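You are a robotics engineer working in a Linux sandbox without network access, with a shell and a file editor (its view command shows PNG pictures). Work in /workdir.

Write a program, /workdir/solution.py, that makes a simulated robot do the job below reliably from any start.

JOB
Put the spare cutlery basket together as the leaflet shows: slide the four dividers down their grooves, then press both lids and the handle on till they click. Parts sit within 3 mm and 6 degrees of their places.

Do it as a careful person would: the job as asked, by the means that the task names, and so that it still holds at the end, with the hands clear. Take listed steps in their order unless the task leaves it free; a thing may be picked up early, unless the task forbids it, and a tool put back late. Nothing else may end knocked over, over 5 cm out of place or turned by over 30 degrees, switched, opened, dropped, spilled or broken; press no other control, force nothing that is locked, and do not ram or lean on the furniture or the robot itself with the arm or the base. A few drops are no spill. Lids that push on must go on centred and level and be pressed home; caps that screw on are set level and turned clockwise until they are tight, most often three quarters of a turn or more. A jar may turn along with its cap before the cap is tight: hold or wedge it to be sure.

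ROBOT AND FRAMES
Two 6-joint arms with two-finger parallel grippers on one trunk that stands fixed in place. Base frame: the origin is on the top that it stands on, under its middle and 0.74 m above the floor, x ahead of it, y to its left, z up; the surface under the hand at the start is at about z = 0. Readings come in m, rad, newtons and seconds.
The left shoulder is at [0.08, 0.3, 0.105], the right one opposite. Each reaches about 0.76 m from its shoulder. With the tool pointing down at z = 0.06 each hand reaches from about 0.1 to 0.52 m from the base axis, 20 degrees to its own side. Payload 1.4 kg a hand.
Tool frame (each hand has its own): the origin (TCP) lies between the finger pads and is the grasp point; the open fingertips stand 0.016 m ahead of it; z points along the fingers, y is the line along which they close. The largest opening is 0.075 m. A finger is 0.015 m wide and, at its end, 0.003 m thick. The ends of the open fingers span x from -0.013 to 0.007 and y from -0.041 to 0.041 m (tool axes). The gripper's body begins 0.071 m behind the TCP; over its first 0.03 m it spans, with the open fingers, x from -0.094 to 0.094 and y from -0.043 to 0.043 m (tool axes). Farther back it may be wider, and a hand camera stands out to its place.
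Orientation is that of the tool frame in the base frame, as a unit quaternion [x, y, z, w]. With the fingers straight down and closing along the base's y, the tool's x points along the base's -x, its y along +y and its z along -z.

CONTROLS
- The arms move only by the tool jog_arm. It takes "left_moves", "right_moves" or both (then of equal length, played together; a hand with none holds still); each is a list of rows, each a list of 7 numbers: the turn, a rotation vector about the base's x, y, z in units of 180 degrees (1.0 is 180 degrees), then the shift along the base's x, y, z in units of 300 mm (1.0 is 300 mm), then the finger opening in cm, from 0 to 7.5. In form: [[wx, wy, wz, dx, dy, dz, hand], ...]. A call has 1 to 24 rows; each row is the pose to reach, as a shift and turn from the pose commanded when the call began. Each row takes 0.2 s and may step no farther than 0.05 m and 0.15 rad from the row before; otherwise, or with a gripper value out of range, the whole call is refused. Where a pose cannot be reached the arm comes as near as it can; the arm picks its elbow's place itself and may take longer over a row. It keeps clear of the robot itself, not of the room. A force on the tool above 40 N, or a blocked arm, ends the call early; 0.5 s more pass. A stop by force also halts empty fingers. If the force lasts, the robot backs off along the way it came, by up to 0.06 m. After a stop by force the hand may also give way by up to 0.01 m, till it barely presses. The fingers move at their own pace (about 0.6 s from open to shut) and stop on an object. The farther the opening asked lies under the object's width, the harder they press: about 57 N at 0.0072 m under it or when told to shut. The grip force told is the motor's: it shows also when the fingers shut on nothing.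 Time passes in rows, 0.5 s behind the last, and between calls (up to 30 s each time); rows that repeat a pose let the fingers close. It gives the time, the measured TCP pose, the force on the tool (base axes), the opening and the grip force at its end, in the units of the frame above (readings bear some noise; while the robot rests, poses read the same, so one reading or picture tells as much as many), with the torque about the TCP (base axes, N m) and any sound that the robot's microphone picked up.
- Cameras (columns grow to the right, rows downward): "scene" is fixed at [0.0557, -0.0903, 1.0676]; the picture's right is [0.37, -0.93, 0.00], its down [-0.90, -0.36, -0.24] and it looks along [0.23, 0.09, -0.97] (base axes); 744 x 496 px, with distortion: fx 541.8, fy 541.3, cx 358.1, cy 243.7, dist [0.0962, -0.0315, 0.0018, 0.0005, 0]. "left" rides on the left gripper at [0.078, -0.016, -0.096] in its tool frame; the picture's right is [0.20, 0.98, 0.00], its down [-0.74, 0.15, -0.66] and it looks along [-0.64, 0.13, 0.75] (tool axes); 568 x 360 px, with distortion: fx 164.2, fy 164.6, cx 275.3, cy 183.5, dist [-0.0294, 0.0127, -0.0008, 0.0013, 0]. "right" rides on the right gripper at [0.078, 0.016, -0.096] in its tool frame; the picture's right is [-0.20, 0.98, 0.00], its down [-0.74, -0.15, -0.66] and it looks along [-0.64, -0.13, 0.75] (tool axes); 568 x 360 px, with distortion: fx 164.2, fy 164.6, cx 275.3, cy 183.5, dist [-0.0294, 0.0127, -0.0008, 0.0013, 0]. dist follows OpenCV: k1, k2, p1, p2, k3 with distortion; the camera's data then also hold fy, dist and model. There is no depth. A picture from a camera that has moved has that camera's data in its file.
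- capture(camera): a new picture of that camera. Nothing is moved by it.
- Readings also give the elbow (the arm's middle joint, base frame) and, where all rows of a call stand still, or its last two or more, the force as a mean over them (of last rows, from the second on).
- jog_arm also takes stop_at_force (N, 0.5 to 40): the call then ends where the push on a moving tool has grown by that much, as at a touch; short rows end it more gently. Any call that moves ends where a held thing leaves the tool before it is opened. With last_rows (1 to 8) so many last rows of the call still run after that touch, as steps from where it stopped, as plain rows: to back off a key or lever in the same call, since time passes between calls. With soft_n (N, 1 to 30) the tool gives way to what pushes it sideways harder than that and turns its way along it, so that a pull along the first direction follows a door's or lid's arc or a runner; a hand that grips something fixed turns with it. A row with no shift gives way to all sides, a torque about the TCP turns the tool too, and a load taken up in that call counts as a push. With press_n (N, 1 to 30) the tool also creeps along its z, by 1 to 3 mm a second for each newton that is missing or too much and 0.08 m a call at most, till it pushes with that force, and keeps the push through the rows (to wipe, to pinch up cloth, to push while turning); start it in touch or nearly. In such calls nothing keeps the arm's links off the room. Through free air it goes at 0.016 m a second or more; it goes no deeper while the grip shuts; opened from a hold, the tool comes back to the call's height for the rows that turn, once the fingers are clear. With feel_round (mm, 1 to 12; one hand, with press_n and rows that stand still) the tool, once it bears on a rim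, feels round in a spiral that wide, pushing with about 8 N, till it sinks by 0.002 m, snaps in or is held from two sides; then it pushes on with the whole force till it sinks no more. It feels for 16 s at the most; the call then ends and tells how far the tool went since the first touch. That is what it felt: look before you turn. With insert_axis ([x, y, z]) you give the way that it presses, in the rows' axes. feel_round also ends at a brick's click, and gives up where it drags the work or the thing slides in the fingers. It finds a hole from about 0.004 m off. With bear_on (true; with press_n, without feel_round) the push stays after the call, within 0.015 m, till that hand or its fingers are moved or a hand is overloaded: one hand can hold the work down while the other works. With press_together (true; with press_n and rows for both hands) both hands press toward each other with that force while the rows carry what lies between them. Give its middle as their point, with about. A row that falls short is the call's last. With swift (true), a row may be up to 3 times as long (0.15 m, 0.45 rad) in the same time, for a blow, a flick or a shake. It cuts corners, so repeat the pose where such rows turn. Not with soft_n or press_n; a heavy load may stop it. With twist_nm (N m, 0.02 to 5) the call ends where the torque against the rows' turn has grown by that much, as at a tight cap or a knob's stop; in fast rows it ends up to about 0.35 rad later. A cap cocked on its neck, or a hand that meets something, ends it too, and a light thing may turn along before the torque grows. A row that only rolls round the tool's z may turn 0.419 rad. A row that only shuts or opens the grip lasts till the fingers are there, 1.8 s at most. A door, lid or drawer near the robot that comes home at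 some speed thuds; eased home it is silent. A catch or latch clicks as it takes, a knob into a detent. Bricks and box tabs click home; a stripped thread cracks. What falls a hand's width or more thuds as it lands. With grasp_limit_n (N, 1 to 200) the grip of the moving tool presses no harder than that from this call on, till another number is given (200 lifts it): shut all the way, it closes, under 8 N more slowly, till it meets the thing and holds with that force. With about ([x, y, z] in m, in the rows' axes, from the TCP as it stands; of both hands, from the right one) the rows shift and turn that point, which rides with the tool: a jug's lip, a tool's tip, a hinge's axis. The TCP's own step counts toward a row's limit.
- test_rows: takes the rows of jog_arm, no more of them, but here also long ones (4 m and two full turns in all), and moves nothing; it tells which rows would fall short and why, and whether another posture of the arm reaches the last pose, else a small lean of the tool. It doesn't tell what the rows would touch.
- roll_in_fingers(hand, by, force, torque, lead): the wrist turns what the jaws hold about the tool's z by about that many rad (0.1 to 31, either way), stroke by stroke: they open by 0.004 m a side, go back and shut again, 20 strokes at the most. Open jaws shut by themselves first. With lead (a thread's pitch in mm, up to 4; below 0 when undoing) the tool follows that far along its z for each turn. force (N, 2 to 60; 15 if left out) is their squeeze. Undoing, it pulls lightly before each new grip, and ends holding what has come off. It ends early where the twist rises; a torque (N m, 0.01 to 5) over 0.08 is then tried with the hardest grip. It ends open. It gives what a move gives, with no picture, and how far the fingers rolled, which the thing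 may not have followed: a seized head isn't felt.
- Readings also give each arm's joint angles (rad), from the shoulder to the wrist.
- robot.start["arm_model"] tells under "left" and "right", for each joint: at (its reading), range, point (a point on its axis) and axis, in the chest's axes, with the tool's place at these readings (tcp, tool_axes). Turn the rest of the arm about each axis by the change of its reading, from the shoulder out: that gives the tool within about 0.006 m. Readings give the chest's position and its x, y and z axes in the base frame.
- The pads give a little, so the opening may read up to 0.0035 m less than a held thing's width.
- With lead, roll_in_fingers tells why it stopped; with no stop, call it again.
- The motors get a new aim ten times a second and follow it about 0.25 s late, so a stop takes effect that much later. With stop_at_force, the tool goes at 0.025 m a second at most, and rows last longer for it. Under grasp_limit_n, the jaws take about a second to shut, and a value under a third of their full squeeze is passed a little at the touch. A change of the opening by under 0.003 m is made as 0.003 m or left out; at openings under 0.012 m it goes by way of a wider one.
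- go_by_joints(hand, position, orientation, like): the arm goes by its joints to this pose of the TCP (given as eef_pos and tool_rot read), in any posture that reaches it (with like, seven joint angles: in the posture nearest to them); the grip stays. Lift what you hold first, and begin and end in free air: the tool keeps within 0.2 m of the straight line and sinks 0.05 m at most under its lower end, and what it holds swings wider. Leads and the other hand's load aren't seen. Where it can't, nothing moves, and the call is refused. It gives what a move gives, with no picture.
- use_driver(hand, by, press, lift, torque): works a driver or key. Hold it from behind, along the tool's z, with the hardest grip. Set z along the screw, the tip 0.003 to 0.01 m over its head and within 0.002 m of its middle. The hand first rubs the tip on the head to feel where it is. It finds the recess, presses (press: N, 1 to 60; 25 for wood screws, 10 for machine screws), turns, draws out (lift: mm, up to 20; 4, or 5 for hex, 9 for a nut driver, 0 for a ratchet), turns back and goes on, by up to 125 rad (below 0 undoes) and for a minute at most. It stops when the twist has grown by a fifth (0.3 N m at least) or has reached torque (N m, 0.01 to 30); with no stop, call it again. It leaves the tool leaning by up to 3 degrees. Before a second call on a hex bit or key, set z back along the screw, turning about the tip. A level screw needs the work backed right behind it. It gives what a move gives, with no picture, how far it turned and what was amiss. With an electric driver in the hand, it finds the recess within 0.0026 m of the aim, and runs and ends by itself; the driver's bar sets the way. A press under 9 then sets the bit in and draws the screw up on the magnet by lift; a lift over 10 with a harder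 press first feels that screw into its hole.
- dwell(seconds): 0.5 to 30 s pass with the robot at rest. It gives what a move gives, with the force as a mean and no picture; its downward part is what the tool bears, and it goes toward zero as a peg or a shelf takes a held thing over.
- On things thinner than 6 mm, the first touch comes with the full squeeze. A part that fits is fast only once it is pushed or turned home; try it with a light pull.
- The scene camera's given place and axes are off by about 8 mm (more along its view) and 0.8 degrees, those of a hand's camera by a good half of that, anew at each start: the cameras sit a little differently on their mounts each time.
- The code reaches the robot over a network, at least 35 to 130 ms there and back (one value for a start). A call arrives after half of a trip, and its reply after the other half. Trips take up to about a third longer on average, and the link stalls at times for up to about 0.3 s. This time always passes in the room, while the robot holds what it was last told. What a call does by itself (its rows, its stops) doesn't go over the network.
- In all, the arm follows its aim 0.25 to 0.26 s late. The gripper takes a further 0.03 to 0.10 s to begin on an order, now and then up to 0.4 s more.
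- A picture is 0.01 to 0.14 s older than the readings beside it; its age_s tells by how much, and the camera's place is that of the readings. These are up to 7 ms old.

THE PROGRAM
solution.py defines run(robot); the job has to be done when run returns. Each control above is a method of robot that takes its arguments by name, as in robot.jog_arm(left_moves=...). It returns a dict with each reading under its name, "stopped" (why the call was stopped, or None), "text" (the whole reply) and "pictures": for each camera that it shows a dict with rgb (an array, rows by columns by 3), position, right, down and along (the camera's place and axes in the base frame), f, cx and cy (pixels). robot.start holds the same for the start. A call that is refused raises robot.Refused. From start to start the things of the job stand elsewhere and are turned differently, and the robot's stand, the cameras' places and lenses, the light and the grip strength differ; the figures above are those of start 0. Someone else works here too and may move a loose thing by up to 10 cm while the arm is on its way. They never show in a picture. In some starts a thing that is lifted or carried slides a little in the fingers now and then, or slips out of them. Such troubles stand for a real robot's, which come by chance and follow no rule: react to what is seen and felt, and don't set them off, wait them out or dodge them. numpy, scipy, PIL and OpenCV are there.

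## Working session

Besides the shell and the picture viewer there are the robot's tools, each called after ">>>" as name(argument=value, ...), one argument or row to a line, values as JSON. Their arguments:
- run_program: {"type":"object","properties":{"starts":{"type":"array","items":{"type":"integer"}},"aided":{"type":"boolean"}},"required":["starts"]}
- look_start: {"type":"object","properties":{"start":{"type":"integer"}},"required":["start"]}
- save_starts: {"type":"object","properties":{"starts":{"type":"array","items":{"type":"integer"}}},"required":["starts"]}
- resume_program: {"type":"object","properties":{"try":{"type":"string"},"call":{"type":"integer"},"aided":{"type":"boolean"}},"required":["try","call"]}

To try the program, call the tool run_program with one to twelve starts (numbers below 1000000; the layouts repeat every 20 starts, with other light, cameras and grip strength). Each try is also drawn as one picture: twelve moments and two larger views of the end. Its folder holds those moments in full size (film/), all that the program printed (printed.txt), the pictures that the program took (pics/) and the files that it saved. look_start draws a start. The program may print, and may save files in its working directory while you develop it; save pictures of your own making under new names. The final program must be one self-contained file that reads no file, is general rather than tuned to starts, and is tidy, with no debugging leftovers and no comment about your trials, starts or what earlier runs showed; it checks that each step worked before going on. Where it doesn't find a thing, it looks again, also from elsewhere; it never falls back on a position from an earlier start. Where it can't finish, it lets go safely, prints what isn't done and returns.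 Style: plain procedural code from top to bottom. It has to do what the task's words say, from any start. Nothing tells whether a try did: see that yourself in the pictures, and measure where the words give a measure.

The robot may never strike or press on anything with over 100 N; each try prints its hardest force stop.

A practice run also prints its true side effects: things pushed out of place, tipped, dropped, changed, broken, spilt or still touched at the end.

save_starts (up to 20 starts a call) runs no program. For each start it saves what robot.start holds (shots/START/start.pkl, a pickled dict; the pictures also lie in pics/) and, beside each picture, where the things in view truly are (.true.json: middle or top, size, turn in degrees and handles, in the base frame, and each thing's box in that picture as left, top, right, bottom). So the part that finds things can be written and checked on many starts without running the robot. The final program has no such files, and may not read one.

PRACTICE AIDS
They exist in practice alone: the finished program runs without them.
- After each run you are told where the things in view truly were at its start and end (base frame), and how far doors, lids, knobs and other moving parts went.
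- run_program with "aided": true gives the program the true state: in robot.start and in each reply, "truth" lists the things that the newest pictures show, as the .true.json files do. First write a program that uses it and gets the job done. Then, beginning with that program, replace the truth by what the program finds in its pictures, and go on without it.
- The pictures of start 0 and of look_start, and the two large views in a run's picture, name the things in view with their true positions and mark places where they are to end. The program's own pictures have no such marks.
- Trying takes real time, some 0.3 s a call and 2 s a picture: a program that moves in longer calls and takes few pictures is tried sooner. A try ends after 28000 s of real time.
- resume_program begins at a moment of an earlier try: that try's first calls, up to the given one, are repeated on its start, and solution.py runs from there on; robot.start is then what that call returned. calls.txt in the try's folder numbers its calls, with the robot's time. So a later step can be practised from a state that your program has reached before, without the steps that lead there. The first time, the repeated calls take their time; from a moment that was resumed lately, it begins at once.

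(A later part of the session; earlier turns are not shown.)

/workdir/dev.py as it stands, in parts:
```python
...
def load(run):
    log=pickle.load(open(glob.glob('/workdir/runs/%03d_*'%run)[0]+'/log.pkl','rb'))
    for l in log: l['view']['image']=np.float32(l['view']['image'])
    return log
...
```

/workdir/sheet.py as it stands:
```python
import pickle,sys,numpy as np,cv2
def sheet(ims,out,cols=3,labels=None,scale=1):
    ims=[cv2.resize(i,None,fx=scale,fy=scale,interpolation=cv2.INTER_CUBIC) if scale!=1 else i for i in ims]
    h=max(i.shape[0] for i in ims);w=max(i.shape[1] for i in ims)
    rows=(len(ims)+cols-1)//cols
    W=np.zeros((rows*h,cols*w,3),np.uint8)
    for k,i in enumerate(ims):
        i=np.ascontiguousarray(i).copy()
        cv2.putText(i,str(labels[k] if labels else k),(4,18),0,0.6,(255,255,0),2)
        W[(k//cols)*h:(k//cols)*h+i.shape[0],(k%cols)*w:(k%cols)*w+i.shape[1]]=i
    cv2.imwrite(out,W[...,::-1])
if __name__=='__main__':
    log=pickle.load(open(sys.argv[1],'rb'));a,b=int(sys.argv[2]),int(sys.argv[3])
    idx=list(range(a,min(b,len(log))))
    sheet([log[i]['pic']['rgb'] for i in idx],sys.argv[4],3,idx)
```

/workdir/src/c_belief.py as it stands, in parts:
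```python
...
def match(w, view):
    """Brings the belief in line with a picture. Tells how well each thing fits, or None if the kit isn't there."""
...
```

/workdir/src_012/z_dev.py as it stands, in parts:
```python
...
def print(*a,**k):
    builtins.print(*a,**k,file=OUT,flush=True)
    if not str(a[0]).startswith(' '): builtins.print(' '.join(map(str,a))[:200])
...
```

```bash
cd /workdir && cat src/c_belief.py
```

```text
# ---------------------------------------------------------------- the arms

JOINTS = [0, 1, 3, 4, 5, 6]


def read_tool(reading, hand):
    return pose(reading[hand + "_eef_pos"], Rotation.from_quat(reading[hand + "_tool_rot"]).as_matrix())


def new_arm(start, hand):
    model, chest = start["arm_model"][hand], np.array(start["chest position"])
    axes = np.array(model["axis"])[JOINTS]
    view, tool = straighten(start["pictures"][hand]), read_tool(start, hand)
    arm = dict(zero=np.array(model["at"])[JOINTS], range=np.array(model["range"])[JOINTS],
               points=np.array(model["point"])[JOINTS] + chest, axes=axes / np.linalg.norm(axes, axis=1)[:, None],
               tool=pose(np.array(model["tcp"]) + chest, Rotation.from_matrix(np.array(model["tool_axes"]).T).as_matrix()),
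               command=tool, bias=np.zeros(6), opening=1000 * start[hand + "_finger_gap"], read_mount=inv(tool) @ view["read"])
    arm["mount"] = find_mount([(view, arm["opening"])], arm["read_mount"])
    arm["q"] = arm["q_seen"] = joints_for(arm, tool, arm["zero"])[0]
    return arm


def forward(arm, q):
    """The tool's pose at these joint angles, and its nudge per radian of each joint."""
    T, axes, points = np.eye(4), [], []
    for axis, point, R in zip(arm["axes"], arm["points"], turn(arm["axes"] * (q - arm["zero"])[:, None])):
        axes.append(T[:3, :3] @ axis)
        points.append(apply(T, point))
        T = T @ pose(point - R @ point, R)
    T = T @ arm["tool"]
    return T, np.hstack([np.cross(axes, T[:3, 3] - points) @ T[:3, :3], axes @ T[:3, :3]]).T


def joints_for(arm, goal, q):
    """Joint angles for a tool pose, and how far they keep from their limits."""
    for _ in range(40):
        T, jac = forward(arm, q)
        miss = offset(T, goal)
        if np.abs(miss).max() < 1e-5:
            q = (q + np.pi) % (2 * np.pi) - np.pi
            return q, np.minimum(q - arm["range"][:, 0], arm["range"][:, 1] - q).min()
        step = np.linalg.solve(jac.T @ jac + 1e-6 * np.eye(6), jac.T @ miss)
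        q = q + step * min(1, 0.4 / np.abs(step).max())
    return q, -1


def nearest_joints(arm, goal, q):
    """Joint angles within their limits for a tool pose; where that can't be had, the tool leans."""
    lo, hi = (arm["range"] + [0.03, -0.03]).T
    weights, q = np.array([1, 1, 1, 0.02, 0.02, 0.02]), np.clip(q, lo, hi)
    for _ in range(30):
        T, jac = forward(arm, q)
        jac, miss, free = jac * weights[:, None], offset(T, goal) * weights, np.ones(6)
        for _ in range(2):
            step = np.linalg.solve((jac * free).T @ (jac * free) + 1e-6 * np.eye(6), (jac * free).T @ miss)
            free *= ~((q <= lo) & (step < 0) | (q >= hi) & (step > 0))
        q = np.clip(q + step * min(1, 0.3 / np.abs(step).max()), lo, hi)
        if np.abs(step).max() < 1e-4:
            break
    return q


# ---------------------------------------------------------------- what the robot believes (a Kalman filter)
# The unknowns: each arm's joint errors, the shell's pose in the base frame, and the pose of the board
# and of each part on its parent, which is the shell or the hand that holds it.

THINGS = ["shell", "board"] + PARTS
SLOT = {name: slice(6 * k, 6 * k + 6) for k, name in enumerate([*HANDS] + THINGS)}
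SIZE = 6 * len(SLOT)
GOOD, CLEAR, SURE = 0.6, 0.73, 0.84


def new_world(robot):
    w = dict(robot=robot, reading=robot.start, arms={hand: new_arm(robot.start, hand) for hand in HANDS},
             est={**STORED, "board": at(), "shell": at(280, 0, 22), **dict.fromkeys(HANDS, np.zeros(6))},
             parent=dict.fromkeys(THINGS[1:], "shell"), cov=np.zeros((SIZE, SIZE)), lost=set(), snaps=0)
    for hand in HANDS:
        doubt(w, hand, np.eye(6) * (2.2 * DEG) ** 2)
    doubt(w, "shell", spread((0, 0, 1), (0.2, 0.2, 0)))
    doubt(w, "board", spread((0.4, 0.4, 0.05), (0.02, 0.02, 0.1)))
    for name in PARTS:
        doubt(w, name, spread((1, 0.5, 0.1), (0.5, 0.5, 0.5)))
    return w


def doubt(w, name, cov):
    w["cov"][SLOT[name], SLOT[name]] += cov


def assume(w, name, T, cov):
    """Starts afresh from a guess at a thing's pose on its parent."""
    w["est"][name] = T
    w["cov"][SLOT[name]] = w["cov"][:, SLOT[name]] = 0
    doubt(w, name, cov)


def shifted(est, dx):
    return {name: x + dx[SLOT[name]] if name in HANDS else nudge(x, dx[SLOT[name]]) for name, x in est.items()}


def frame(w, name, est=None):
    """The pose of a thing or a tool in the base frame, and how it depends on the unknowns."""
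    est = est or w["est"]
    jac = np.zeros((6, SIZE))
    if name in HANDS:
        T, jac[:, SLOT[name]] = forward(w["arms"][name], w["arms"][name]["q"] + est[name])
        return T, jac
    T, jac[:, SLOT[name]] = est[name], np.eye(6)
    if name == "shell":
        return T, jac
    above, above_jac = frame(w, w["parent"][name], est)
    return above @ T, jac + adjoint(inv(T)) @ above_jac


def relative(w, name, to, est=None):
    (A, jac_a), (B, jac_b) = frame(w, to, est), frame(w, name, est)
    T = inv(A) @ B
    return T, jac_b - adjoint(inv(T)) @ jac_a


def where(w, name, to="shell"):
    return relative(w, name, to)[0]


def drift(w):
    """Joint errors change with the posture, and a carried part may shift in the fingers."""
    for hand, arm in w["arms"].items():
        way = np.linalg.norm(arm["q"] - arm["q_seen"])
        arm["q_seen"] = arm["q"]
        if way > 1e-3:
            doubt(w, hand, np.eye(6) * (min(0.08 + 1.2 * way, 0.8) * DEG) ** 2)
            for name in PARTS:
                if w["parent"][name] == hand:
                    doubt(w, name, spread(0.4, 0.6))


def hand_over(w, name, parent, cov):
    """From now on the part rides on another parent."""
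    drift(w)
    change = np.eye(SIZE)
    w["est"][name], change[SLOT[name]] = relative(w, name, parent)
    w["parent"][name], w["cov"] = parent, change @ w["cov"] @ change.T
    doubt(w, name, cov)


def shape_of(w, name):
    if name in w["lost"]:
        return []
    on_board = name in LIDS and w["parent"][name] == "shell" and abs(w["est"][name][2, 3]) < 4 * MM
    return SHAPES[name] + LID_SHADOW * int(on_board)


def in_camera(w, view, est):
    """The things as bodies to draw, and how their poses in the camera depend on the unknowns."""
    camera = inv(w["arms"][view["hand"]]["mount"])
    frames = [relative(w, name, view["hand"], est) for name in THINGS]
    return [(shape_of(w, name), camera @ T) for name, (T, _) in zip(THINGS, frames)], [jac for _, jac in frames]


def listen(w, reply):
    w["snaps"] += sum(line.count("snap") + line.count("click") for line in reply["text"].split("\n") if "heard" in line)


def snap(w, hand):
    """A new picture, with the two hands masked out."""
    reply, arm = w["robot"].capture(camera=hand), w["arms"][hand]
    view = straighten(reply["pictures"][hand])
    listen(w, reply)
    view["hand"] = hand
    arm["q"] = joints_for(arm, view["read"] @ inv(arm["read_mount"]), arm["q"])[0]
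    drift(w)
    for other in HANDS:
        body = hand_shape(1000 * w["reading"][other + "_finger_gap"]), inv(arm["mount"]) @ where(w, other, hand)
        covered = np.uint8(render(*ray_grid(view), [body])[0])
        view["valid"] &= cv2.dilate(covered, np.ones((5, 5) if other == hand else (9, 9), np.uint8)) == 0
    return view


def rough(w, view, names, shrink, dx):
    """Moves the estimate to where a random search finds these things. Gives the new shift and the score."""
    bodies, jacs = in_camera(w, view, shifted(w["est"], dx))
    wanted = [THINGS.index(name) for name in names]
    jac = jacs[wanted[0]]
    cov = jac @ w["cov"] @ jac.T + spread(0.2, 0.1)
    d, score = hunt(view, bodies, wanted, 1.5 * cov, shrink)
    return dx + w["cov"] @ jac.T @ np.linalg.solve(cov, d), score


def fine(w, view, names, levels, dx):
    """Fits the things to the picture, starting from the shift dx. Gives the shift, its covariance and the fits."""
    for count, shrink in enumerate(levels):
        bodies, jacs = in_camera(w, view, shifted(w["est"], dx))
        found = compare(view, bodies, [THINGS.index(name) for name in names], shrink)
        H, g, fits = np.zeros((SIZE, SIZE)), np.zeros(SIZE), dict.fromkeys(names, (0, 0))
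        for n, (own_H, own_g, agreement, amount) in found.items():
            fits[THINGS[n]] = agreement, amount
            if amount > 150 and agreement > 0.55 * count / len(levels):
                soften = 0.05 * np.linalg.inv(np.eye(6) + 0.05 * own_H @ spread(0.1 * shrink, 0.05 * shrink))
                H += jacs[n].T @ soften @ own_H @ jacs[n]
                g += jacs[n].T @ soften @ own_g * 1.4
        cov = np.linalg.solve(np.eye(SIZE) + w["cov"] @ H, w["cov"])
        dx = cov @ (g + H @ dx)
    return dx, (cov + cov.T) / 2, fits


def accept(w, dx, cov):
    w["est"], w["cov"] = shifted(w["est"], dx), cov


def agreement_of(fits, names):
    agreement, amount = np.array([fits.get(name, (0, 0)) for name in names]).T
    return agreement @ amount / (amount.sum() + 50)


def resting(w):
    return [name for name in THINGS if name not in w["lost"] and w["parent"].get(name) not in HANDS]


def find_kit(w, view):
    """Searches the table in front of the robot for the kit."""
    doubt(w, "shell", spread((45, 45, 0), (0, 0, 12)))
    known, tried = w["est"]["shell"], []
    for x in (200, 280, 360):
        for y in range(-240, 241, 80):
            w["est"]["shell"] = at(x, y, 22)
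            dx, score = rough(w, view, resting(w), 4, np.zeros(SIZE))
            tried.append((score, w["est"]["shell"], dx))
    for _, w["est"]["shell"], dx in sorted(tried, key=lambda t: -t[0])[:4]:
        dx = rough(w, view, resting(w), 3, dx)[0]
        dx, cov, fits = fine(w, view, resting(w), (4, 4, 2, 2, 2, 1, 1, 1), dx)
        if agreement_of(fits, ["shell"]) > GOOD + 0.05:
            accept(w, dx, cov)
            return True
    w["est"]["shell"] = known
    return False


def in_sight(w, view, name):
    """How unsure a thing's pose in this camera is."""
    jac = relative(w, name, view["hand"])[1]
    return jac, jac @ w["cov"] @ jac.T + spread(0.2, 0.1)


def kit_agreement(w, fits):
    """How well the things at rest fit, leaving out one part that plainly isn't there."""
    names = resting(w)
    astray = [name for name in names if name in PARTS and fits[name][0] < 0.4]
    return max(agreement_of(fits, [name for name in names if name != out]) for out in [None] + astray)


def match(w, view):
    """Brings the belief in line with a picture. Tells how well each thing fits, or None if the kit isn't there."""
    names = [name for name in THINGS if name not in w["lost"]]
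    jac, cov = in_sight(w, view, "shell")
    sure, tried = np.trace(cov[3:, 3:]) < (0.7 * DEG) ** 2, []
    # The lattices look alike a bar further on, so a middling fit is weighed against other beginnings.
    for start in ["as is"] * int(sure) + ["coarse search", "search", 15, -15]:
        dx = np.zeros(SIZE)
        if start == "coarse search":
            doubt(w, view["hand"], np.eye(6) * (0.4 * sure * DEG) ** 2)
            jac, cov = in_sight(w, view, "shell")
            dx = fine(w, view, resting(w), (4, 4, 4), rough(w, view, resting(w), 4, dx)[0])[0]
        elif start == "search":
            dx = rough(w, view, resting(w), 3, dx)[0]
        elif start != "as is":
            dx = max(tried, key=lambda t: t[0])[1] + w["cov"] @ jac.T @ np.linalg.solve(cov, [0, start * MM, 0, 0, 0, 0])
        dx, _, fits = fine(w, view, names, (2, 2), dx)
        tried.append((kit_agreement(w, fits) - 0.001 * jac @ dx @ np.linalg.solve(cov, jac @ dx), dx))
        if tried[-1][0] > CLEAR + 0.05 * (not sure):
            break
    dx, cov, fits = fine(w, view, names, (1, 1, 1), max(tried, key=lambda t: t[0])[1])
    print('   tried', ' '.join('%.2f' % t[0] for t in tried), '-> %.2f' % kit_agreement(w, fits), end='') #DEV
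    if kit_agreement(w, fits) < GOOD:
        doubt(w, view["hand"], np.eye(6) * (0.4 * DEG) ** 2)
        return None
    accept(w, dx, cov)
    return fits


def refit(w, view, name, quality, unsure, cov):
    """Searches for a part, with more doubt about one unknown. Keeps what fits plainly better; gives the quality."""
    before, tried = w["cov"].copy(), []
    doubt(w, unsure, cov)
    for shrink in (3, 2):
        dx = rough(w, view, [name], shrink, np.zeros(SIZE))[0]
        dx, after, fits = fine(w, view, [name], (2, 2, 2, 1, 1, 1), dx)
        tried.append((fits[name][0] * (fits[name][1] > 150), dx, after))
        print('   refit', name, unsure, '%.2f -> %.2f/%d' % (quality, *fits[name]), fmt(six(dx[SLOT[name]]))) #DEV
        if tried[-1][0] > SURE:
            break
    best, dx, after = max(tried, key=lambda t: t[0])
    if best > max(GOOD + 0.05, quality + 0.06):
        accept(w, dx, after)
        return best
    w["cov"] = before
    return quality


def search(w, view, name, places):
    """Searches a picture for a lost part, from each of these poses with its covariance."""
    label, _, _ = render(*ray_grid(view), in_camera(w, view, w["est"])[0])
    bare = dict(view, valid=view["valid"] & np.isin(label // 6, (0, WOOD)))
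    w["lost"].remove(name)
    known, guesses, found = (w["est"].copy(), w["cov"].copy()), [], []
    for T, cov in places:
        assume(w, name, T, cov)
        dx, score = rough(w, bare, [name], 3, np.zeros(SIZE))
        guesses.append((score, nudge(T, dx[SLOT[name]]), cov))
    for score, T, cov in sorted(guesses, key=lambda t: -t[0])[:8]:
        assume(w, name, T, cov / 4)
        found.append((refit(w, view, name, 0, name, spread(0.5, 0.5)), w["est"], w["cov"]))
        print('   guess %.2f' % score, fmt(six_of(T)), '%.2f' % found[-1][0], fmt(six_of(w["est"][name]))) #DEV
        w["est"], w["cov"] = known[0].copy(), known[1].copy()
    quality, est, cov = max(found, key=lambda t: t[0])
    if quality:
        w["est"], w["cov"] = est, cov
    else:
        w["lost"].add(name)
    return quality > 0
```

```bash
cd /workdir && cat src/d_move.py
```

```text
# ---------------------------------------------------------------- moving and looking

OTHER = {"left": "right", "right": "left"}
SIDE = {"left": 1, "right": -1}
STIFFNESS = np.array([80, 80, 80, 10, 10, 10])  # of the joints, N m per rad


def tool_at(x, y, z, yaw, lean):
    """A tool that points down, turned by yaw, with its fingers leaning away from its camera."""
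    return at(x, y, z, yaw, 180 - lean)


def raised(T, z):
    return at(z=z) @ T


def millimetres(T):
    return T[:3, 3] / MM


def posture(w, hand, goal):
    """The true joint angles for a tool pose in the shell's frame, from the present or else the usual posture."""
    arm = w["arms"][hand]
    q, room = joints_for(arm, w["est"]["shell"] @ goal, arm["q"] + w["est"][hand])
    if room < 0:
        q, room = max((q, room), joints_for(arm, w["est"]["shell"] @ goal, arm["zero"]), key=lambda t: t[1])
    return q, room > -1


def joints_to(w, hand, goal):
    """The joint readings at which the tool truly has this pose, and their room to the limits."""
    (q, reached), limits = posture(w, hand, goal), w["arms"][hand]["range"]
    q = q - w["est"][hand]
    return q, np.minimum(q - limits[:, 0], limits[:, 1] - q).min() if reached else -1


def as_read(w, hand, goal):
    """What the robot will read when the tool truly has this pose."""
    arm, placed = w["arms"][hand], w["est"]["shell"] @ goal
    q, reached = posture(w, hand, goal)
    q = nearest_joints(arm, placed, q if reached else arm["q"])
    return forward(arm, q - w["est"][hand])[0] @ inv(forward(arm, q)[0]) @ placed


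def halfway(w, hand, one, other):
    """The pose between two others, turned the way round that the wrist allows."""
    spin = rotvec(one[:3, :3].T @ other[:3, :3])
    angle = np.linalg.norm(spin) + 1e-9
    ways = [pose((one[:3, 3] + other[:3, 3]) / 2, one[:3, :3] @ turn(spin * share))
            for share in [0.5] + [0.5 - np.pi / angle] * int(angle > 2)]
    return max(ways, key=lambda T: joints_to(w, hand, T)[1])


def drive(w, hand, goals, opening=None, step=25, **options):
    """Commands the tool in straight lines through poses as the robot reads them. False if it was stopped."""
    arm = w["arms"][hand]
    arm["opening"] = arm["opening"] if opening is None else opening
    path, T, q = [arm["command"]], arm["command"], arm["q"]
    for goal in goals:
        shift, spin = goal[:3, 3] - T[:3, 3], rotvec(goal[:3, :3] @ T[:3, :3].T)
        count = int(max(np.linalg.norm(shift) / (step * MM), np.linalg.norm(spin) / 0.09)) + 1
        for share in np.arange(1, count + 1) / count:
            q = nearest_joints(arm, pose(T[:3, 3] + share * shift, turn(share * spin) @ T[:3, :3]), q)
            last, jump = path[-1], offset(path[-1], forward(arm, q)[0])
            parts = int(max(np.linalg.norm(jump[:3]) / 0.045, np.linalg.norm(jump[3:]) / 0.12)) + 1
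            path += [nudge(last, jump * k / parts) for k in range(1, parts + 1)]
        path.append(path[-1])
        T = goal
    path = path[1:] + [path[-1]]
    for first in range(0, len(path), 24):
        T, part = arm["command"], path[first:first + 24]
        rows = [[*rotvec(row[:3, :3] @ T[:3, :3].T) / np.pi, *(row[:3, 3] - T[:3, 3]) / 0.3,
                 min(arm["opening"], 75) / 10] for row in part]
        reply = w["reading"] = w["robot"].jog_arm(**{hand + "_moves": rows}, **options)
        listen(w, reply)
        arm["q"] = joints_for(arm, read_tool(reply, hand), np.array(reply[hand + "_joint angles"])[JOINTS])[0]
        if reply["stopped"] or "out of reach" in reply["text"]:
            arm["command"], arm["bias"] = read_tool(reply, hand), np.zeros(6)
            return False
        arm["command"] = part[-1]
    return True


def go(w, hand, *goals, **options):
    """A move through free air. False if the hand didn't get there."""
    arm = w["arms"][hand]
    arm["bias"] = np.zeros(6)
    done = drive(w, hand, [as_read(w, hand, goal) for goal in goals], **options)
    tool = read_tool(w["reading"], hand)
    # A hand that stands free far from its aim shows that the robot's command isn't the one sent.
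    if np.linalg.norm(w["reading"][hand + "_contact_force"]) < 4 and np.linalg.norm(offset(tool, arm["command"])[:3]) > 0.008:
        arm["command"], done = tool, False
    return done


def aim(w, hand, goal, force=0, point=None, **options):
    """A short, exact move that makes up for the joints' friction. With a force, the soft joints are
    wound up so that the tool, held up at this pose, presses straight down on the point."""
    arm = w["arms"][hand]
    q = joints_to(w, hand, goal)[0]
    push = goal[:3, :3].T @ [0, 0, -force]
    lever = np.zeros(3) if point is None else apply(inv(goal), point)
    wound = forward(arm, q)[1].T @ np.r_[push, np.cross(lever, push)] / STIFFNESS
    done = drive(w, hand, [forward(arm, q + arm["bias"] + wound)[0]], **{"step": 10, **options})
    if not force:
        arm["bias"] = np.clip(arm["bias"] + 0.7 * (q - arm["q"]), -0.02, 0.02)
    return done


def grip(w, hand, opening, **options):
    drive(w, hand, [w["arms"][hand]["command"]], opening=opening, **options)
    return 1000 * w["reading"][hand + "_finger_gap"]


def travel(w, hand, goal, height=135, **options):
    """Moves the tool up to a height that clears the kit, across and down."""
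    start, end = (raised(T, max(0, height - millimetres(T)[2])) for T in (where(w, hand), goal))
    if not go(w, hand, start, halfway(w, hand, start, end), end, goal, **options):
        go(w, hand, goal)


def park(w, hand, height=135):
    goal = tool_at(0, SIDE[hand] * 310, max(180, height), -SIDE[hand] * 60, 30)
    if np.linalg.norm(millimetres(where(w, hand)) - millimetres(goal)) > 40:
        travel(w, hand, goal, height, opening=75)


def look(w, hand):
    return match(w, snap(w, hand))
```

```bash
cd /workdir && cat src/e_job.py
```

```text
# ---------------------------------------------------------------- the job

# For each kind of part: the hand that takes it, where, how wide it is there and how hard it is held; its poses
# on the seat (from above) while it is lined up and while it enters; how low and how near its feet then have to be;
# the ways in which it may lie on the board.
DIVIDER = dict(hand="left", holds=[(0, 0, 75)], lean=25, opening=66, width=49, squeeze=25, feet=[(-24, 0, 0), (24, 0, 0)],
               above=at(z=96), entry=[[at(z=89.5)], [at(z=84), at(z=79), at(z=73), at(z=64)]], entered=70, play=4,
               rests=[at(0, 39, 2, roll=90), at(0, -39, 2, roll=-90), at()])
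LID = dict(hand="right", holds=[(0, 0, 30.5)], lean=15, opening=30, width=5, squeeze=200, feet=[(0, -97, 0), (0, 97, 0)],
           above=at(y=2.5, z=20, roll=2), entered=4.6, play=4, rests=[at()],
           entry=[[at(y=2.5, z=13, roll=2)], [at(y=2.5, z=9.5, roll=2), at(y=2.5, z=6, roll=2), at(y=-2.5, z=6, roll=2),
                                             at(y=-0.3, z=6, roll=2)],
                  [at(y=-0.5, z=3, roll=1), at(y=-1), at(-2, -2, yaw=1), at(2, -2, yaw=-1)]])
HANDLE = dict(hand="left", holds=[(0, 40, 99.5), (0, 15, 101)], lean=28, opening=45, width=18, squeeze=200,
              feet=[(0, -113, 0), (0, 113, 0)], above=at(z=34), entered=15, play=9,
              entry=[[at(z=26.5)], [at(z=21), at(z=17), at(z=12), at(z=6)]],
              rests=[at(-50, 0, 9.1, pitch=90), at(50, 0, 9.1, pitch=-90), at()])
KINDS = {**dict.fromkeys(DIVIDERS, DIVIDER), **dict.fromkeys(LIDS, LID), "handle": HANDLE}


class Setback(Exception):
    """A step didn't come off; the part is looked for and taken anew."""


def survey(w):
    """Raises both hands and looks for the kit, from further places if need be."""
    for hand in HANDS:
        x, y, _ = millimetres(w["arms"][hand]["command"])
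        drive(w, hand, [tool_at(x, y, 145, 0, 8), tool_at(x, y, 200, 0, 25)])
    for x, y, z, yaw in ((300, 200, 230, 55), (260, 130, 250, 35), (330, 260, 230, 75)):
        for hand in HANDS:
            drive(w, hand, [tool_at(x, SIDE[hand] * y, z, -SIDE[hand] * yaw, 30)])
        for hand in HANDS:
            if find_kit(w, snap(w, hand)):
                look(w, OTHER[hand])
                return True
    return False


def locate(w, name):
    """Looks for a part that isn't where it was: round its last place first, then all over the board."""
    kind, last = KINDS[name], millimetres(where(w, name))[:2]
    spots = sorted(((x, y) for x in (0, 130) for y in range(-360, 361, 120)), key=lambda s: np.linalg.norm(s - last))
    for x, y in [np.clip(last, (0, -360), (130, 360))] + spots:
        hand = kind["hand"] if abs(y) < 130 else "left" if y > 0 else "right"
        park(w, OTHER[hand])
        travel(w, hand, tool_at(x, y, 175, -SIDE[hand] * 75, 0), opening=75)
        view = snap(w, hand)
        match(w, view)
        places = [(at(x + a, y + b, 0, yaw) @ rest, spread(25.5 - 25 * abs(rest[2, :3]), 0.5 + 18 * abs(rest[2, :3])))
                  for a in range(-90, 91, 60) for b in range(-90, 91, 60) for yaw in (0, 45, 90, 135) for rest in kind["rests"]]
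        if search(w, view, name, places):
            print("FOUND", name, six_of(where(w, name))) #DEV
            return
        print("NOT FOUND", name) #DEV
        raise Setback("dev stop") #DEV
    raise Setback("it is nowhere to be seen")


def spot(w, name, hand, *doubts):
    """Looks at a part; if it fits badly, searches for it with each of these doubts. Gives the quality of the fit."""
    view = snap(w, hand)
    fits = match(w, view)
    quality = fits[name][0] * (fits[name][1] > 150) if fits else 0
    for unsure, cov in doubts:
        if quality < SURE:
            quality = refit(w, view, name, quality, unsure, cov)
    return quality


def lose(w, name, reason):
    """The part's pose is no longer known."""
    if w["parent"][name] != "shell":
        hand_over(w, name, "shell", 0)
    w["lost"].add(name)
    raise Setback(reason)


def choose_hold(w, name, place):
    """The tool's pose on the part that leaves the joints most room where it lies and at its seat."""
    kind, tried = KINDS[name], []
    hand = kind["hand"]
    for yaw in (0, 180):
        lying = where(w, name) @ at(yaw=yaw)
        for lean in range(10, 41, 3):
            hold = tool_at(*place, -SIDE[hand] * 90, lean)
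            here, there = (min(joints_to(w, hand, raised(T, z) @ hold)[1] for z in (0, 25))
                           for T in (lying, raised(SEATS[name], min(kind["entered"], 64))))
            facing = -SIDE[hand] * (lying @ hold)[1, 2]
            tried.append((min(there, 0.15) + 0.4 * min(here, 0.15) + 0.1 * facing - 0.003 * abs(lean - kind["lean"]),
                          yaw, hold, lying, lean, here, there))
    _, yaw, hold, lying, *more = max(tried, key=lambda t: t[0])
    print(' ', name, 'hold', place, yaw, more) #DEV
    if yaw:
        assume(w, name, lying, spread(2, 1))
    return hold


def fetch(w, name, place):
    kind = KINDS[name]
    hand, hold = kind["hand"], choose_hold(w, name, place)
    park(w, OTHER[hand])
    travel(w, hand, raised(where(w, name) @ hold, 50), opening=kind["opening"])
    for height in (22, 0, 0):
        if spot(w, name, hand, (name, spread((3, 3, 0.5), 3)), (name, spread((8, 12, 0.5), (1, 1, 6)))) < GOOD + 0.05:
            lose(w, name, "it isn't where it was")
        aim(w, hand, raised(where(w, name) @ hold, height))
    if abs(grip(w, hand, 0, grasp_limit_n=kind["squeeze"]) - kind["width"]) > 3:
        grip(w, hand, kind["opening"])
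        raise Setback("the fingers missed it")
    hand_over(w, name, hand, spread((1, 0.7, 0.5), 1))
    # The pads square the part up and centre it.
    tool = where(w, hand, name)
    tool[:3, :3] = turn(np.cross(tool[:3, 1], hold[:3, 1])) @ tool[:3, :3]
    tool[:3, 3] -= hold[:3, 1] * ((tool[:3, 3] - hold[:3, 3]) @ hold[:3, 1])
    w["est"][name] = inv(tool)
    check(w, name)


def holder(w, name):
    """The hand that holds the part, if it still does."""
    hand = w["parent"][name]
    if abs(1000 * w["reading"][hand + "_finger_gap"] - KINDS[name]["width"]) > 3:
        lose(w, name, "it slipped out of the fingers")
    return hand


def check(w, name, watched=False):
    """Looks at a part in the fingers, and finds it again if it has slid; the other hand may look too."""
    hand = holder(w, name)
    quality = spot(w, name, hand, (name, spread(1.5, 2)), (name, spread(6, 9)))
    if watched:
        quality = min(quality, spot(w, name, OTHER[hand], (hand, np.eye(6) * (0.6 * DEG) ** 2)))
    if quality < GOOD + 0.05: print("UNSEEN", name, quality) #DEV
    return quality > GOOD + 0.05


def steer(w, name, goal, **options):
    """Brings the held part to a pose."""
    hand = holder(w, name)
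    return aim(w, hand, goal @ where(w, hand, name), **options)


def feet(name, T):
    return apply(T, np.array(KINDS[name]["feet"]) * MM) / MM


def has_entered(w, name, margin=0):
    kind, T = KINDS[name], inv(SEATS[name]) @ where(w, name)
    off = min((feet(name, T @ at(yaw=yaw)) - kind["feet"] for yaw in (0, 180)), key=np.linalg.norm)
    return T[2, 2] > 0.97 and off[:, 2].max() + margin < kind["entered"] and np.abs(off[:, :2]).max() < kind["play"]


def carry(w, name):
    """Lifts the part clear of everything and brings it over its seat."""
    hand, over = holder(w, name), raised(SEATS[name], 112 - millimetres(SEATS[name])[2])
    go(w, hand, raised(where(w, hand), 32), step=12)
    check(w, name)
    end = over @ where(w, hand, name)
    start = raised(where(w, hand), max(0, millimetres(end)[2] - millimetres(where(w, hand))[2]))
    go(w, hand, start, halfway(w, hand, start, end))
    check(w, name)
    go(w, hand, over @ where(w, hand, name))
    check(w, name)


def lower(w, name, goal):
    """Steers the held part down to a pose. False if it has caught on something."""
    steer(w, name, goal)
    return millimetres(where(w, name))[2] < millimetres(goal)[2] + 6.3


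def line_up(w, name, goal):
    """Looks and corrects until the held part's feet are where the goal has them."""
    for _ in range(9):
        seen = check(w, name, name == "handle")
        if seen and np.abs((feet(name, where(w, name)) - feet(name, goal)) * [1, 0.7, 0.4]).max() < 0.7:
            return
        steer(w, name, goal)


def enter(w, name):
    """Lines the held part up over its seat and lowers it in; if it catches on the rim, it tries a little aside."""
    kind = KINDS[name]
    if name == "handle":
        travel(w, "right", tool_at(-55, -125, 140, 48, 35), opening=0)
    for x, y in ((0, 0), (0, 0), (0.8, 0), (-0.8, 0), (0, 1), (0, -1), (0, 0)):
        seat = SEATS[name] @ at(x, y)
        steer(w, name, seat @ kind["above"])
        check(w, name, name == "handle")
        for stage in kind["entry"][:-1]:
            if all(lower(w, name, seat @ T) for T in stage):
                line_up(w, name, seat @ stage[-1])
        for T in kind["entry"][-1]:
            if not lower(w, name, seat @ T) or has_entered(w, name, 1):
                break
        check(w, name, name == "handle")
        if has_entered(w, name):
            return
        print("CAUGHT", name, (feet(name, where(w, name)) - feet(name, seat)).round(1).tolist()) #DEV
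        hand = holder(w, name)
        go(w, hand, raised(where(w, hand), max(0, 98 - millimetres(where(w, name))[2])), step=8)
    raise Setback("it wouldn't go in")


def let_go(w, name, opening):
    hand = w["parent"][name]
    hand_over(w, name, "shell", spread(0.5, 0.5))
    grip(w, hand, opening)
    go(w, hand, raised(where(w, hand), 30))


def slide_home(w, name):
    hand = holder(w, name)
    for z in (50, 34):
        steer(w, name, raised(SEATS[name], z))
    let_go(w, name, 60)
    assume(w, name, SEATS[name], spread((0.5, 0.5, 2), 0.5))
    quality = spot(w, name, hand, (name, spread((0.5, 0.5, 15), 0.5)))
    print(' ', name, 'home', quality, six_of(where(w, name))) #DEV


def press_home(w, name, snaps):
    hand, seat = holder(w, name), SEATS[name]
    goal = seat @ where(w, hand, name)
    for force in (6, 11, 16, 21, 26, 30, 34, 38, 42):
        aim(w, hand, goal, force, seat[:3, 3])
        if w["snaps"] > snaps:
            break
    aim(w, hand, goal, 1)
    doubt(w, hand, np.eye(6) * (0.3 * DEG) ** 2)
    check(w, name)
    print(' ', name, 'snaps', w["snaps"] - snaps, force) #DEV
    let_go(w, name, KINDS[name]["opening"])
    look(w, hand)
    if w["snaps"] == snaps:
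        raise Setback("it didn't click")


def fit(w, name):
    """Puts one part in its place, starting anew after a setback."""
    kind = KINDS[name]
    for attempt in range(4):
        try:
            if name in w["lost"]:
                locate(w, name)
            snaps, inside = w["snaps"], has_entered(w, name)
            fetch(w, name, kind["holds"][-1 if inside else 0])
            if not inside:
                carry(w, name)
                enter(w, name)
            if name in DIVIDERS:
                slide_home(w, name)
            else:
                press_home(w, name, snaps)
            doubt(w, "board", spread((0.4, 0.4, 0), (0, 0, 0.1)))
            return True
        except Setback as setback:
            print(f"{name}: {setback}")
            if w["parent"][name] in HANDS or "dev" in str(setback) or name not in LIDS and name in w["lost"]: #DEV
                if name in w["lost"] and "dev" not in str(setback): #DEV
                    try: locate(w, name) #DEV
                    except Setback: pass #DEV
                return False #DEV
    return False


def run(robot):
    w = new_world(robot)
    if not survey(w):
        print("The kit wasn't found; nothing is done.")
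        return
    for name in PARTS:
        if not fit(w, name):
            print("Not done:", ", ".join(PARTS[PARTS.index(name):]))
            break
    for hand in HANDS[::-1]:
        park(w, hand, 200)
```

```bash
cd /workdir && cat src/z_dev.py src/y_drop.py; cat dev.py; cat ov2.py
```

```text
# ---- development hooks
import pickle, time, copy, traceback
np.set_printoptions(precision=1, suppress=True, linewidth=220)
import builtins
OUT=open('log.txt','w')
def print(*a,**k):
    builtins.print(*a,**k,file=OUT,flush=True)
    if not str(a[0]).startswith(' '): builtins.print(' '.join(map(str,a))[:200])
LOG=[]; MOVES=[]; T00=time.time(); LAST={}
def six(d): return np.r_[d[:3]*1e3,d[3:]/DEG]
def six_of(T): return np.r_[T[:3,3]*1e3,rotvec(T[:3,:3])/DEG]
def fmt(v): return '['+' '.join('%.1f'%x for x in v)+']'
def short(n): return n[0]+(n[-1] if n[-1].isdigit() else '')
def bare(w): return copy.deepcopy({k:v for k,v in w.items() if k not in('robot','reading')}|dict(reading={k:v for k,v in w['reading'].items() if k not in('pictures',)}))
_snap,_match,_drive,_run=snap,match,drive,run
class Spy:
    def __init__(s,r): s.r=r; s.start=r.start; s.n=0
    def __getattr__(s,k):
        f=getattr(s.r,k)
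        def call(**a):
            s.n+=1; out=f(**a)
            if out.get('truth'): LAST['truth']=out['truth']
            return out
        return call
def snap(w,hand):
    v=_snap(w,hand); LOG.append(dict(h=hand,call=w['robot'].n,truth=LAST.get('truth'),w=bare(w),view=dict(v,image=np.uint8(v['image']+.5)))); return v
def truth_of(w,n):
    tr=LAST.get('truth')
    if not tr: return ''
    tr=tr['things'] if isinstance(tr,dict) else tr
    for t in tr:
        if t['name']=='basket shell': LAST['shell']=np.array(t['centre'])-[0,0,.045]
    mid=apply(where(w,n),[0,0,{'d':.039,'l':.013,'h':.051}[n[0]]])
    c=[(np.array(t['centre'])-LAST['shell']-mid,t) for t in tr if n.split()[0] in t['name']]
    if not c: return ''
    d,t=min(c,key=lambda x:np.linalg.norm(x[0]))
    return 'true%s yaw %.0f tilt %.0f'%(fmt(d*1e3),t['yaw']+90,t['tilt'])
def match(w,view,*a,**k):
    T0=where(w,view['hand']); t=time.time(); f=_match(w,view,*a,**k); LOG[-1]['after']=bare(w); LOG[-1]['fits']=f
    held=[n for n in PARTS if w['parent'][n] in HANDS]
    print('  look',len(LOG)-1,view['hand'][0],'j',fmt(six(offset(T0,where(w,view['hand'])))[:3]),f and ' '.join('%s:%.0f'%(short(n),100*x[0]) for n,x in f.items() if x[1]>150),*[short(n)+fmt(six_of(where(w,n)))+' '+truth_of(w,n) for n in held])
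    return f
def drive(w,hand,goals,*a,**k):
    ok=_drive(w,hand,goals,*a,**k); r=w['reading']; arm=w['arms'][hand]
    MOVES.append(dict(h=hand,cmd=joints_for(arm,arm['command'],arm['q'])[0],q=arm['q'],raw=r[hand+'_joint angles'],F=r[hand+'_contact_force'],call=w['robot'].n))
    held=[n for n in PARTS if w['parent'][n]==hand]
    extra=[l for l in r['text'].split('\n') if not l.startswith(('t:','left_','right_','chest','head pan','stops so far')) and 'joints allow' not in l]
    print(' ',hand[0],'#%d t%.0f'%(w['robot'].n,r['t']),*([short(n)+fmt(six_of(where(w,n))) for n in held] or [fmt(six_of(where(w,hand))[:3])]),'F',fmt(r[hand+'_contact_force']),'gap %.1f'%(1e3*r[hand+'_finger_gap']),*extra, '' if ok else 'STOP')
    return ok
def run(robot):
    try: _run(Spy(robot))
    except Exception: print(' '+traceback.format_exc()); print('CRASH',traceback.format_exc()[-180:])
    finally: pickle.dump(LOG,open('log.pkl','wb')); pickle.dump(MOVES,open('moves.pkl','wb')); print('real %.0f cpu %.0f'%(time.time()-T00,time.process_time()))

def run(robot):
    w = new_world(robot); survey(w)
    rng = np.random.default_rng(int(abs(robot.start['left_contact_force'][0]*1e4+robot.start['pictures']['left']['rgb'].sum())))
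    for name in PARTS:
        try:
            fetch(w, name, KINDS[name]["holds"][0])
            hand, over = holder(w, name), raised(SEATS[name], 112 - millimetres(SEATS[name])[2])
            stage = rng.choice([0,1,2,3,4])
            go(w, hand, raised(where(w, hand), 32), step=12)
            end = over @ where(w, hand, name)
            start = raised(where(w, hand), max(0, millimetres(end)[2] - millimetres(where(w, hand))[2]))
            mid = halfway(w, hand, start, end)
            path = [[], [start], [start, mid], [start, halfway(w, hand, mid, end)], [start, mid, end]][stage]
            if path: go(w, hand, *path)
            last = millimetres(where(w, name))
            grip(w, hand, KINDS[name]['opening'])
            try: lose(w, name, '')
            except Setback: pass
            x, y = np.clip(last[:2], (0, -360), (130, 360))
            travel(w, hand, tool_at(x, y, 215, -SIDE[hand] * 75, 0), 215, opening=75)
            look(w, hand)
            tr=LAST['truth']; tr=tr['things'] if isinstance(tr,dict) else tr
            sh=w['est']['shell'][:3,3]
            print('DROP', name, stage, fmt(last), len(LOG)-1, *['%s%d/%d'%(fmt((np.array(t['centre'])-sh)*1e3).replace('.0',''),t['yaw'],t['tilt']) for t in sorted([t for t in tr if name.split()[0] in t['name']], key=lambda t:np.linalg.norm((np.array(t['centre'])-sh)[:2]*1e3-last[:2]))[:2]])
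        except Setback as s:
            print('SET', name, s)
import os; os.environ['OMP_NUM_THREADS']='1';os.environ['OPENBLAS_NUM_THREADS']='1'
for f in 'a_shapes b_see c_belief d_move'.split(): exec(open(f'/workdir/src/{f}.py').read())
import pickle,time,copy,glob,sys
from sheet import sheet
np.set_printoptions(precision=2,suppress=True,linewidth=220)
def six(d): return np.r_[d[:3]*1e3,d[3:]/DEG]
def six_of(T): return np.r_[T[:3,3]*1e3,rotvec(T[:3,:3])/DEG]
def load(run):
    log=pickle.load(open(glob.glob('/workdir/runs/%03d_*'%run)[0]+'/log.pkl','rb'))
    for l in log: l['view']['image']=np.float32(l['view']['image'])
    return log
def overlay(view,bodies,crop,scale,only=None,draw=True):
    x0,y0,x1,y1=crop
    im=cv2.resize(np.uint8(255*(view['image'][y0:y1,x0:x1]/255.)**.7),None,fx=scale,fy=scale,interpolation=cv2.INTER_CUBIC)
    if draw:
        lab,d,own=render(*ray_grid(view,(x0,y0,x1-x0,y1-y0),1,scale),bodies)
        lab=lab.astype(int)+100*(own+1)
        if only is not None: lab=np.where(np.isin(own,only),lab,0)
        e=np.zeros(lab.shape,bool); e[:-1]|=lab[:-1]!=lab[1:]; e[:,:-1]|=lab[:,:-1]!=lab[:,1:]
        im[e]=(im[e]*.35+np.array([255,0,0])*.65)
    return im
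def fit_alone(view,bodies,n,levels=(2,2,1,1,1,1),prior=(3,3)):
    bodies=list(bodies); P=np.linalg.inv(spread(*prior))
    for s in levels:
        f=compare(view,bodies,[n],s)
        if n not in f: return bodies,0
        H,g,q,a=f[n]; bodies[n]=(bodies[n][0],nudge(bodies[n][1],np.linalg.solve(.05*H+P,.05*1.3*g)))
    return bodies,q
def fmt(v): return '['+' '.join('%.1f'%x for x in v)+']'
exec(open('dev.py').read())
# usage: ov2.py rundir ids out [cols] : whole logged looks with the belief drawn over them
log=pickle.load(open(glob.glob('runs/'+sys.argv[1])[0]+'/log.pkl','rb')); ims=[]
ids=eval('np.r_['+sys.argv[2]+']')
for i in ids:
    l=log[i]; l['view']['image']=np.float32(l['view']['image']); w=l.get('after',l['w']); b,_=in_camera(w,l['view'],w['est'])
    im=overlay(l['view'],b,(0,0,568,360),1,None,len(sys.argv)<6); cv2.putText(im,str(i),(5,20),0,.7,(255,255,0),2); ims.append(im)
cols=int(sys.argv[4]) if len(sys.argv)>4 else 2
ims+=[ims[0]*0]*(-len(ims)%cols)
cv2.imwrite(sys.argv[3],np.vstack([np.hstack(ims[k:k+cols]) for k in range(0,len(ims),cols)])[...,::-1])
```

```bash
cd /workdir && nproc && free -g | head -2 && df -h . | tail -1 && ls runs | tail -32 | tr '\n' ' ' && grep -h DROP runs/015_*/log.txt | cut -c1-150 && cat t5.py && cat t6.py && cat body.py | head -30
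```

```text
2
               total        used        free      shared  buff/cache   available
Mem:               3           0           3           0           0           3
/dev/vda        252G  6.9G   75G   9% /
013_start17 013_start7 014_start21 014_start23 014_start24 014_start26 014_start27 014_start28 014_start29 014_start31 014_start32 014_start34 014_start35 014_start37 015_start40 015_start43 015_start46 015_start48 015_start54 015_start57 016_start100 016_start101 016_start102 016_start103 016_start104 016_start105 016_start106 016_start107 016_start108 016_start109 016_start110 016_start111 DROP divider 1 4 [27.5 35.6 114.6] 6 [19.7 35.5 42.8]-90/0 [41.7 199.5 38.8]-90/0
DROP divider 2 1 [58.8 308.8 109.2] 11 [47.7 308.5 38.8]-90/3 [41.7 254.5 38.8]-90/0
DROP divider 4 4 [-25.6 -36.3 113.6] 19 [20.2 35.2 43.1]-90/0 [-258.8 -63.8 -19.9]147/90
DROP lid 1 3 [-14.9 -71.2 112.0] 24 [-24.4 -74.4 98.2]-89/3 [114.6 -282.4 13.2]-90/0
DROP lid 2 1 [129.5 -282.0 109.9] 29 [119.7 -283.3 13.3]-93/0 [-24.3 -74.3 98.3]-89/3
DROP handle 0 [144.3 242.0 30.9] 34 [134.5 237.2 51.3]-90/0
DROP divider 1 4 [25.8 35.0 111.0] 6 [19.8 28.2 108.8]-89/56 [50.8 194.2 38.8]-90/0
DROP divider 2 3 [-8.2 104.6 112.0] 11 [-21.8 72.2 91.7]94/90 [51.2 194.2 38.7]-90/0
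DROP divider 3 1 [65.0 257.6 112.1] 16 [51.6 194.2 38.7]-90/0 [163.6 221.2 1.7]150/90
DROP divider 4 0 [52.1 199.2 31.5] 21 [56.9 194.1 38.5]-90/0 [163.9 221.1 1.5]177/90
DROP lid 1 2 [2.0 -142.7 110.6] 26 [9.5 -190.4 61]-90/30 [125.5 -286.4 13]-90/0
DROP lid 2 4 [28.4 -1.3 111.3] 31 [133.6 -30.2 13.9]-93/150 [12.6 -198.2 59.9]-91/28
DROP handle 1 [171.9 244.9 110.6] 36 [133.5 215.6 28.9]-81/86
DROP divider 1 4 [27.3 36.5 111.6] 6 [33.3 4.2 21.2]0/90 [56.3 203.2 39.2]-90/0
DROP divider 2 0 [49.4 308.4 29.6] 11 [50.7 312.9 39.1]-90/0 [56.7 257.9 39.1]-90/0
DROP divider 3 3 [32.3 36.5 112.1] 16 [25.9 26.8 92]19/90 [33.9 3.8 21]0/90
DROP divider 4 0 [48.7 199.3 30.5] 21 [54.4 201.6 38.9]-90/2 [51.4 312.6 38.9]-90/0
DROP lid 1 1 [34.8 -279.9 111.1] 26 [44.5 -275.4 12.4]-91/0 [136.5 -275.4 12.4]-90/0
DROP lid 2 3 [50.3 -71.2 112.0] 31 [62.1 -76.1 97.3]-90/5 [45.1 -275.1 12.3]-91/0
DROP handle 3 [34.7 63.9 109.7] 36 [51.1 58.9 56.3]-95/3
DROP divider 1 1 [57.0 364.7 111.9] 6 [55.4 366.2 38.8]-90/0 [54.4 311.2 38.8]-90/0
DROP divider 2 0 [49.5 307.8 30.8] 11 [55.3 311.8 38.8]-90/2 [54.3 257.8 38.8]-90/0
DROP lid 2 0 [124.4 -279.5 28.5] 22 [129.2 -277.1 12.2]-90/0 [-40.8 -256.1 12.2]-94/0
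DROP handle 3 [29.7 63.9 108.5] 27 [26 78.9 92.2]-96/23
DROP divider 1 1 [70.3 375.6 112.2] 6 [94.2 365.1 12.7]-175/90 [43.2 309.1 38.7]-90/0
DROP divider 2 1 [66.0 312.8 112.2] 11 [94.1 366.3 12.6]-175/90 [43.1 255.3 38.6]-90/0
DROP divider 3 3 [34.9 37.4 112.5] 16 [11.9 30.6 108.8]-83/65 [42.9 199.6 38.8]-90/0
DROP divider 4 3 [-9.3 24.8 111.4] 21 [25.5 6.4 92]113/90 [-34.5 -27.6 22]-5/90
DROP lid 1 1 [35.1 -281.0 109.7] 26 [28.8 -282 12.9]-91/0 [116.8 -281 12.9]-90/0
DROP lid 2 3 [50.4 -70.3 111.8] 31 [43.7 -74.5 99]-90/5 [29.7 -281.5 13]-91/0
DROP handle 1 [168.6 243.9 110.6] 36 [119.3 227.7 27.8]-75/86
DROP divider 1 0 [48.3 362.3 27.7] 6 [61.6 364.5 38.7]-90/0 [61.6 309.5 38.7]-90/0
DROP divider 2 0 [48.1 307.8 29.1] 11 [55.9 310.4 38.7]-90/0 [61.9 255.4 38.7]-90/0
DROP divider 3 0 [47.7 255.0 29.2] 16 [58.1 254.2 38.7]-90/1 [56.1 310.2 38.7]-90/0
DROP divider 4 0 [49.0 197.9 30.0] 21 [57.7 199.2 38.5]-90/0 [58.7 254.2 38.5]-90/0
DROP lid 1 0 [33.3 -280.5 30.0] 26 [46.9 -279.9 12.3]-90/0 [138.9 -279.9 12.3]-90/0
DROP lid 2 4 [27.8 -0.8 112.4] 31 [43.7 -2.9 99.2]-88/2 [46.7 -279.9 12.2]-90/0
DROP handle 0 [150.9 243.4 17.1] 36 [165.5 241.1 50.2]-90/9
exec(open('dev.py').read())
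for run in('013_start7',):
    log=pickle.load(open('runs/'+run+'/log.pkl','rb'))
    l=log[-1]; v=l['view']; v['image']=np.float32(v['image']); w=l['after']
    t=time.time()
    c=millimetres(w['est']['lid 1'])
    places=[(at(c[0]+x,c[1]+y,0,yaw),spread((25,25,0.3),(0.3,0.3,18))) for x in range(-90,91,60) for y in range(-90,91,60) for yaw in (0,45,90,135)]
    print(search(w,v,'lid 1',places),time.time()-t)
exec(open('dev.py').read()); exec(open('src/e_job.py').read())
log=pickle.load(open('runs/012_start2/log.pkl','rb')); w=log[1]['after']
for h in HANDS: w['est'][h]*=0
for sx in(243,293):
  for sy in(-115,-65,35):
    w['est']['shell']=at(sx,sy,22); print(sx,sy)
    for n in('divider 1','divider 4','lid 2','handle'):
        w['est'][n]=STORED[n]; choose_hold(w,n,KINDS[n]['holds'][0])
    for p in(at(-60,-280),at(-50,-330,0,30),at(-50,-230,0,-30),at(35,-320,0,40)):
        w['est']['lid 1']=p; choose_hold(w,'lid 1',LID['holds'][0])
    print('obs',joints_to(w,'right',tool_at(-55, -125, 140, 48, 35))[1])
def run(robot):
    d=Dev(robot)
    t=robot.start['truth']
    t=t['things'] if isinstance(t,dict) else t
    S=np.array([x['centre'] for x in t if x['name']=='basket shell'][0]);S[2]=0
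    rec=[]
    def note(h,tag): rec.append((tag,h,d.cmd[h],{k:v for k,v in d.r.items() if k not in('pictures','truth')}))
    try:
        for h in ('left','right'):
            p,R=d.cmd[h]; d.move(h,[p[0],p[1],0.145],RR(0,8)); d.move(h,[p[0],p[1],0.2],RR(0,25))
        # fingers against the table, seen by both cameras
        d.move('left',[0.3,0.1,0.22],RR(-60,30)); d.move('right',[0.3,-0.02,0.22],RR(60,30))
        for g in (7.5,3.5,0):
            d.move('left',*d.cmd['left'],g=g,hold=4);d.move('right',*d.cmd['right'],g=g,hold=4); d.shot('left');d.shot('right')
        d.move('left',[0.3,0.06,0.19],RR(0,30),g=2); d.move('right',[0.3,-0.02,0.2],RR(90,30),g=2); d.shot('left');d.shot('right')
        d.move('left',[0.3,0.25,0.2],RR(0,25));
        d.move('right',[0.35,-0.2,0.16],RR(90,10),g=0)
        # small corrections
        p=S+[0.11,-0.13,0.15]
        d.move('right',p,RR(90,10))
        for ax in range(3):
            for s in (1,1,1,1,-1,-1,-1,-1,-1,-1,1,1):
                p=p.copy();p[ax]+=s*0.001; d.move('right',p,RR(90,10),hold=1); note('right','fine')
        p=S+[0.16,-0.11,0.07]
        d.move('right',p+[0,0,0.06],RR(90,10));d.move('right',p,RR(90,10))
        for z in (0.05,0.045,0.04,0.035,0.03,0.02,0.01,0.0,-0.01,0.01,0.03,0.05):
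            p[2]=z; d.move('right',p.copy(),RR(90,10)); note('right','press'); print(d.r['right_wrist_torque'])
        r=robot.jog_arm(right_moves=[[0,0,0,0,0,-0.005/0.3,0]]*15,press_n=20,insert_axis=[0,0,-1]); print(r['text'])
        r=robot.dwell(seconds=0.5);print(r['text'])
        r=robot.jog_arm(right_moves=[[0,0,0,0,0,0.03/0.3,0]]*3); print(r['text'])
```

```bash
cd /workdir && cp -r src src_016 && cat > mkdrops.py <<'EOF'
exec(open('dev.py').read())
import re
out=[]
for d in sorted(glob.glob('runs/015_*')):
    log=pickle.load(open(d+'/log.pkl','rb'))
    for line in open(d+'/log.txt'):
        m=re.match(r'DROP (divider \d|lid \d|handle) (\d) \[(.*?)\] (\d+)',line)
        if m:
            l=log[int(m[4])]
            out.append(dict(run=d,name=m[1],last=np.array(m[3].split(),float),view=l['view'],w=l['after'],truth=l['truth'],line=line))
pickle.dump(out,open('drops.pkl','wb'))
print(len(out)); tr=out[0]['truth']; print(tr if not isinstance(tr,dict) else tr['things'][:3])
ims=[]
for k,o in enumerate(out):
    im=np.uint8(255*(o['view']['image'][:290,110:450]/255.)**.8).copy(); cv2.putText(im,'%d %s'%(k,o['name']),(5,20),0,.6,(255,255,0),2); ims.append(im)
sel=[0,2,3,6,7,8,10,11,12,13,15,18,19,23,24,25,26,27,30,37]
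ims=[ims[k] for k in sel]
cv2.imwrite('v/drops.png',np.vstack([np.hstack(ims[k:k+5]) for k in range(0,20,5)])[...,::-1])
EOF
python3 mkdrops.py
```

```text
38
[{'name': 'basket divider', 'centre': [0.343, 0.135, 0.061], 'size': [0.004, 0.049, 0.078], 'yaw': -90.0, 'tilt': 0, 'foot_top_z': [0.022, 0.1]}, {'name': 'basket divider', 'centre': [0.343, 0.19, 0.061], 'size': [0.004, 0.049, 0.078], 'yaw': -90.0, 'tilt': 0, 'foot_top_z': [0.022, 0.1]}, {'name': 'basket divider', 'centre': [0.343, 0.245, 0.061], 'size': [0.004, 0.049, 0.078], 'yaw': -90.0, 'tilt': 0, 'foot_top_z': [0.022, 0.1]}, {'name': 'basket divider', 'centre': [0.321, -0.029, 0.065], 'size': [0.004, 0.049, 0.078], 'yaw': -90.0, 'tilt': 0, 'foot_top_z': [0.026, 0.104]}, {'name': 'grid lid', 'centre': [0.328, -0.345, 0.035], 'size': [0.206, 0.054, 0.026], 'yaw': -90.0, 'tilt': 0, 'foot_top_z': [0.022, 0.048]}, {'name': 'grid lid', 'centre': [0.418, -0.345, 0.035], 'size': [0.206, 0.054, 0.026], 'yaw': -90.0, 'tilt': 0, 'foot_top_z': [0.022, 0.048]}, {'name': 'bow handle', 'centre': [0.438, 0.175, 0.073], 'size': [0.24, 0.019, 0.102], 'yaw': -90.0, 'tilt': 0, 'foot_top_z': [0.022, 0.124]}, {'name': 'basket shell', 'centre': [0.293, -0.065, 0.067], 'size': [0.244, 0.112, 0.09], 'yaw': -90.0, 'tilt': 0, 'foot_top_z': [0.022, 0.112]}, {'name': 'basket kit board', 'centre': [0.363, -0.065, 0.022], 'size': [0.86, 0.32, 0.044], 'yaw': -90.0, 'tilt': 0, 'foot_top_z': [0.0, 0.044]}, {'name': 'basket leaflet', 'centre': [0.644, -0.056, 0.133], 'size': [0.42, 0.193, 0.265], 'yaw': -88.0, 'tilt': 0, 'foot_top_z': [0.0, 0.265]}]
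```

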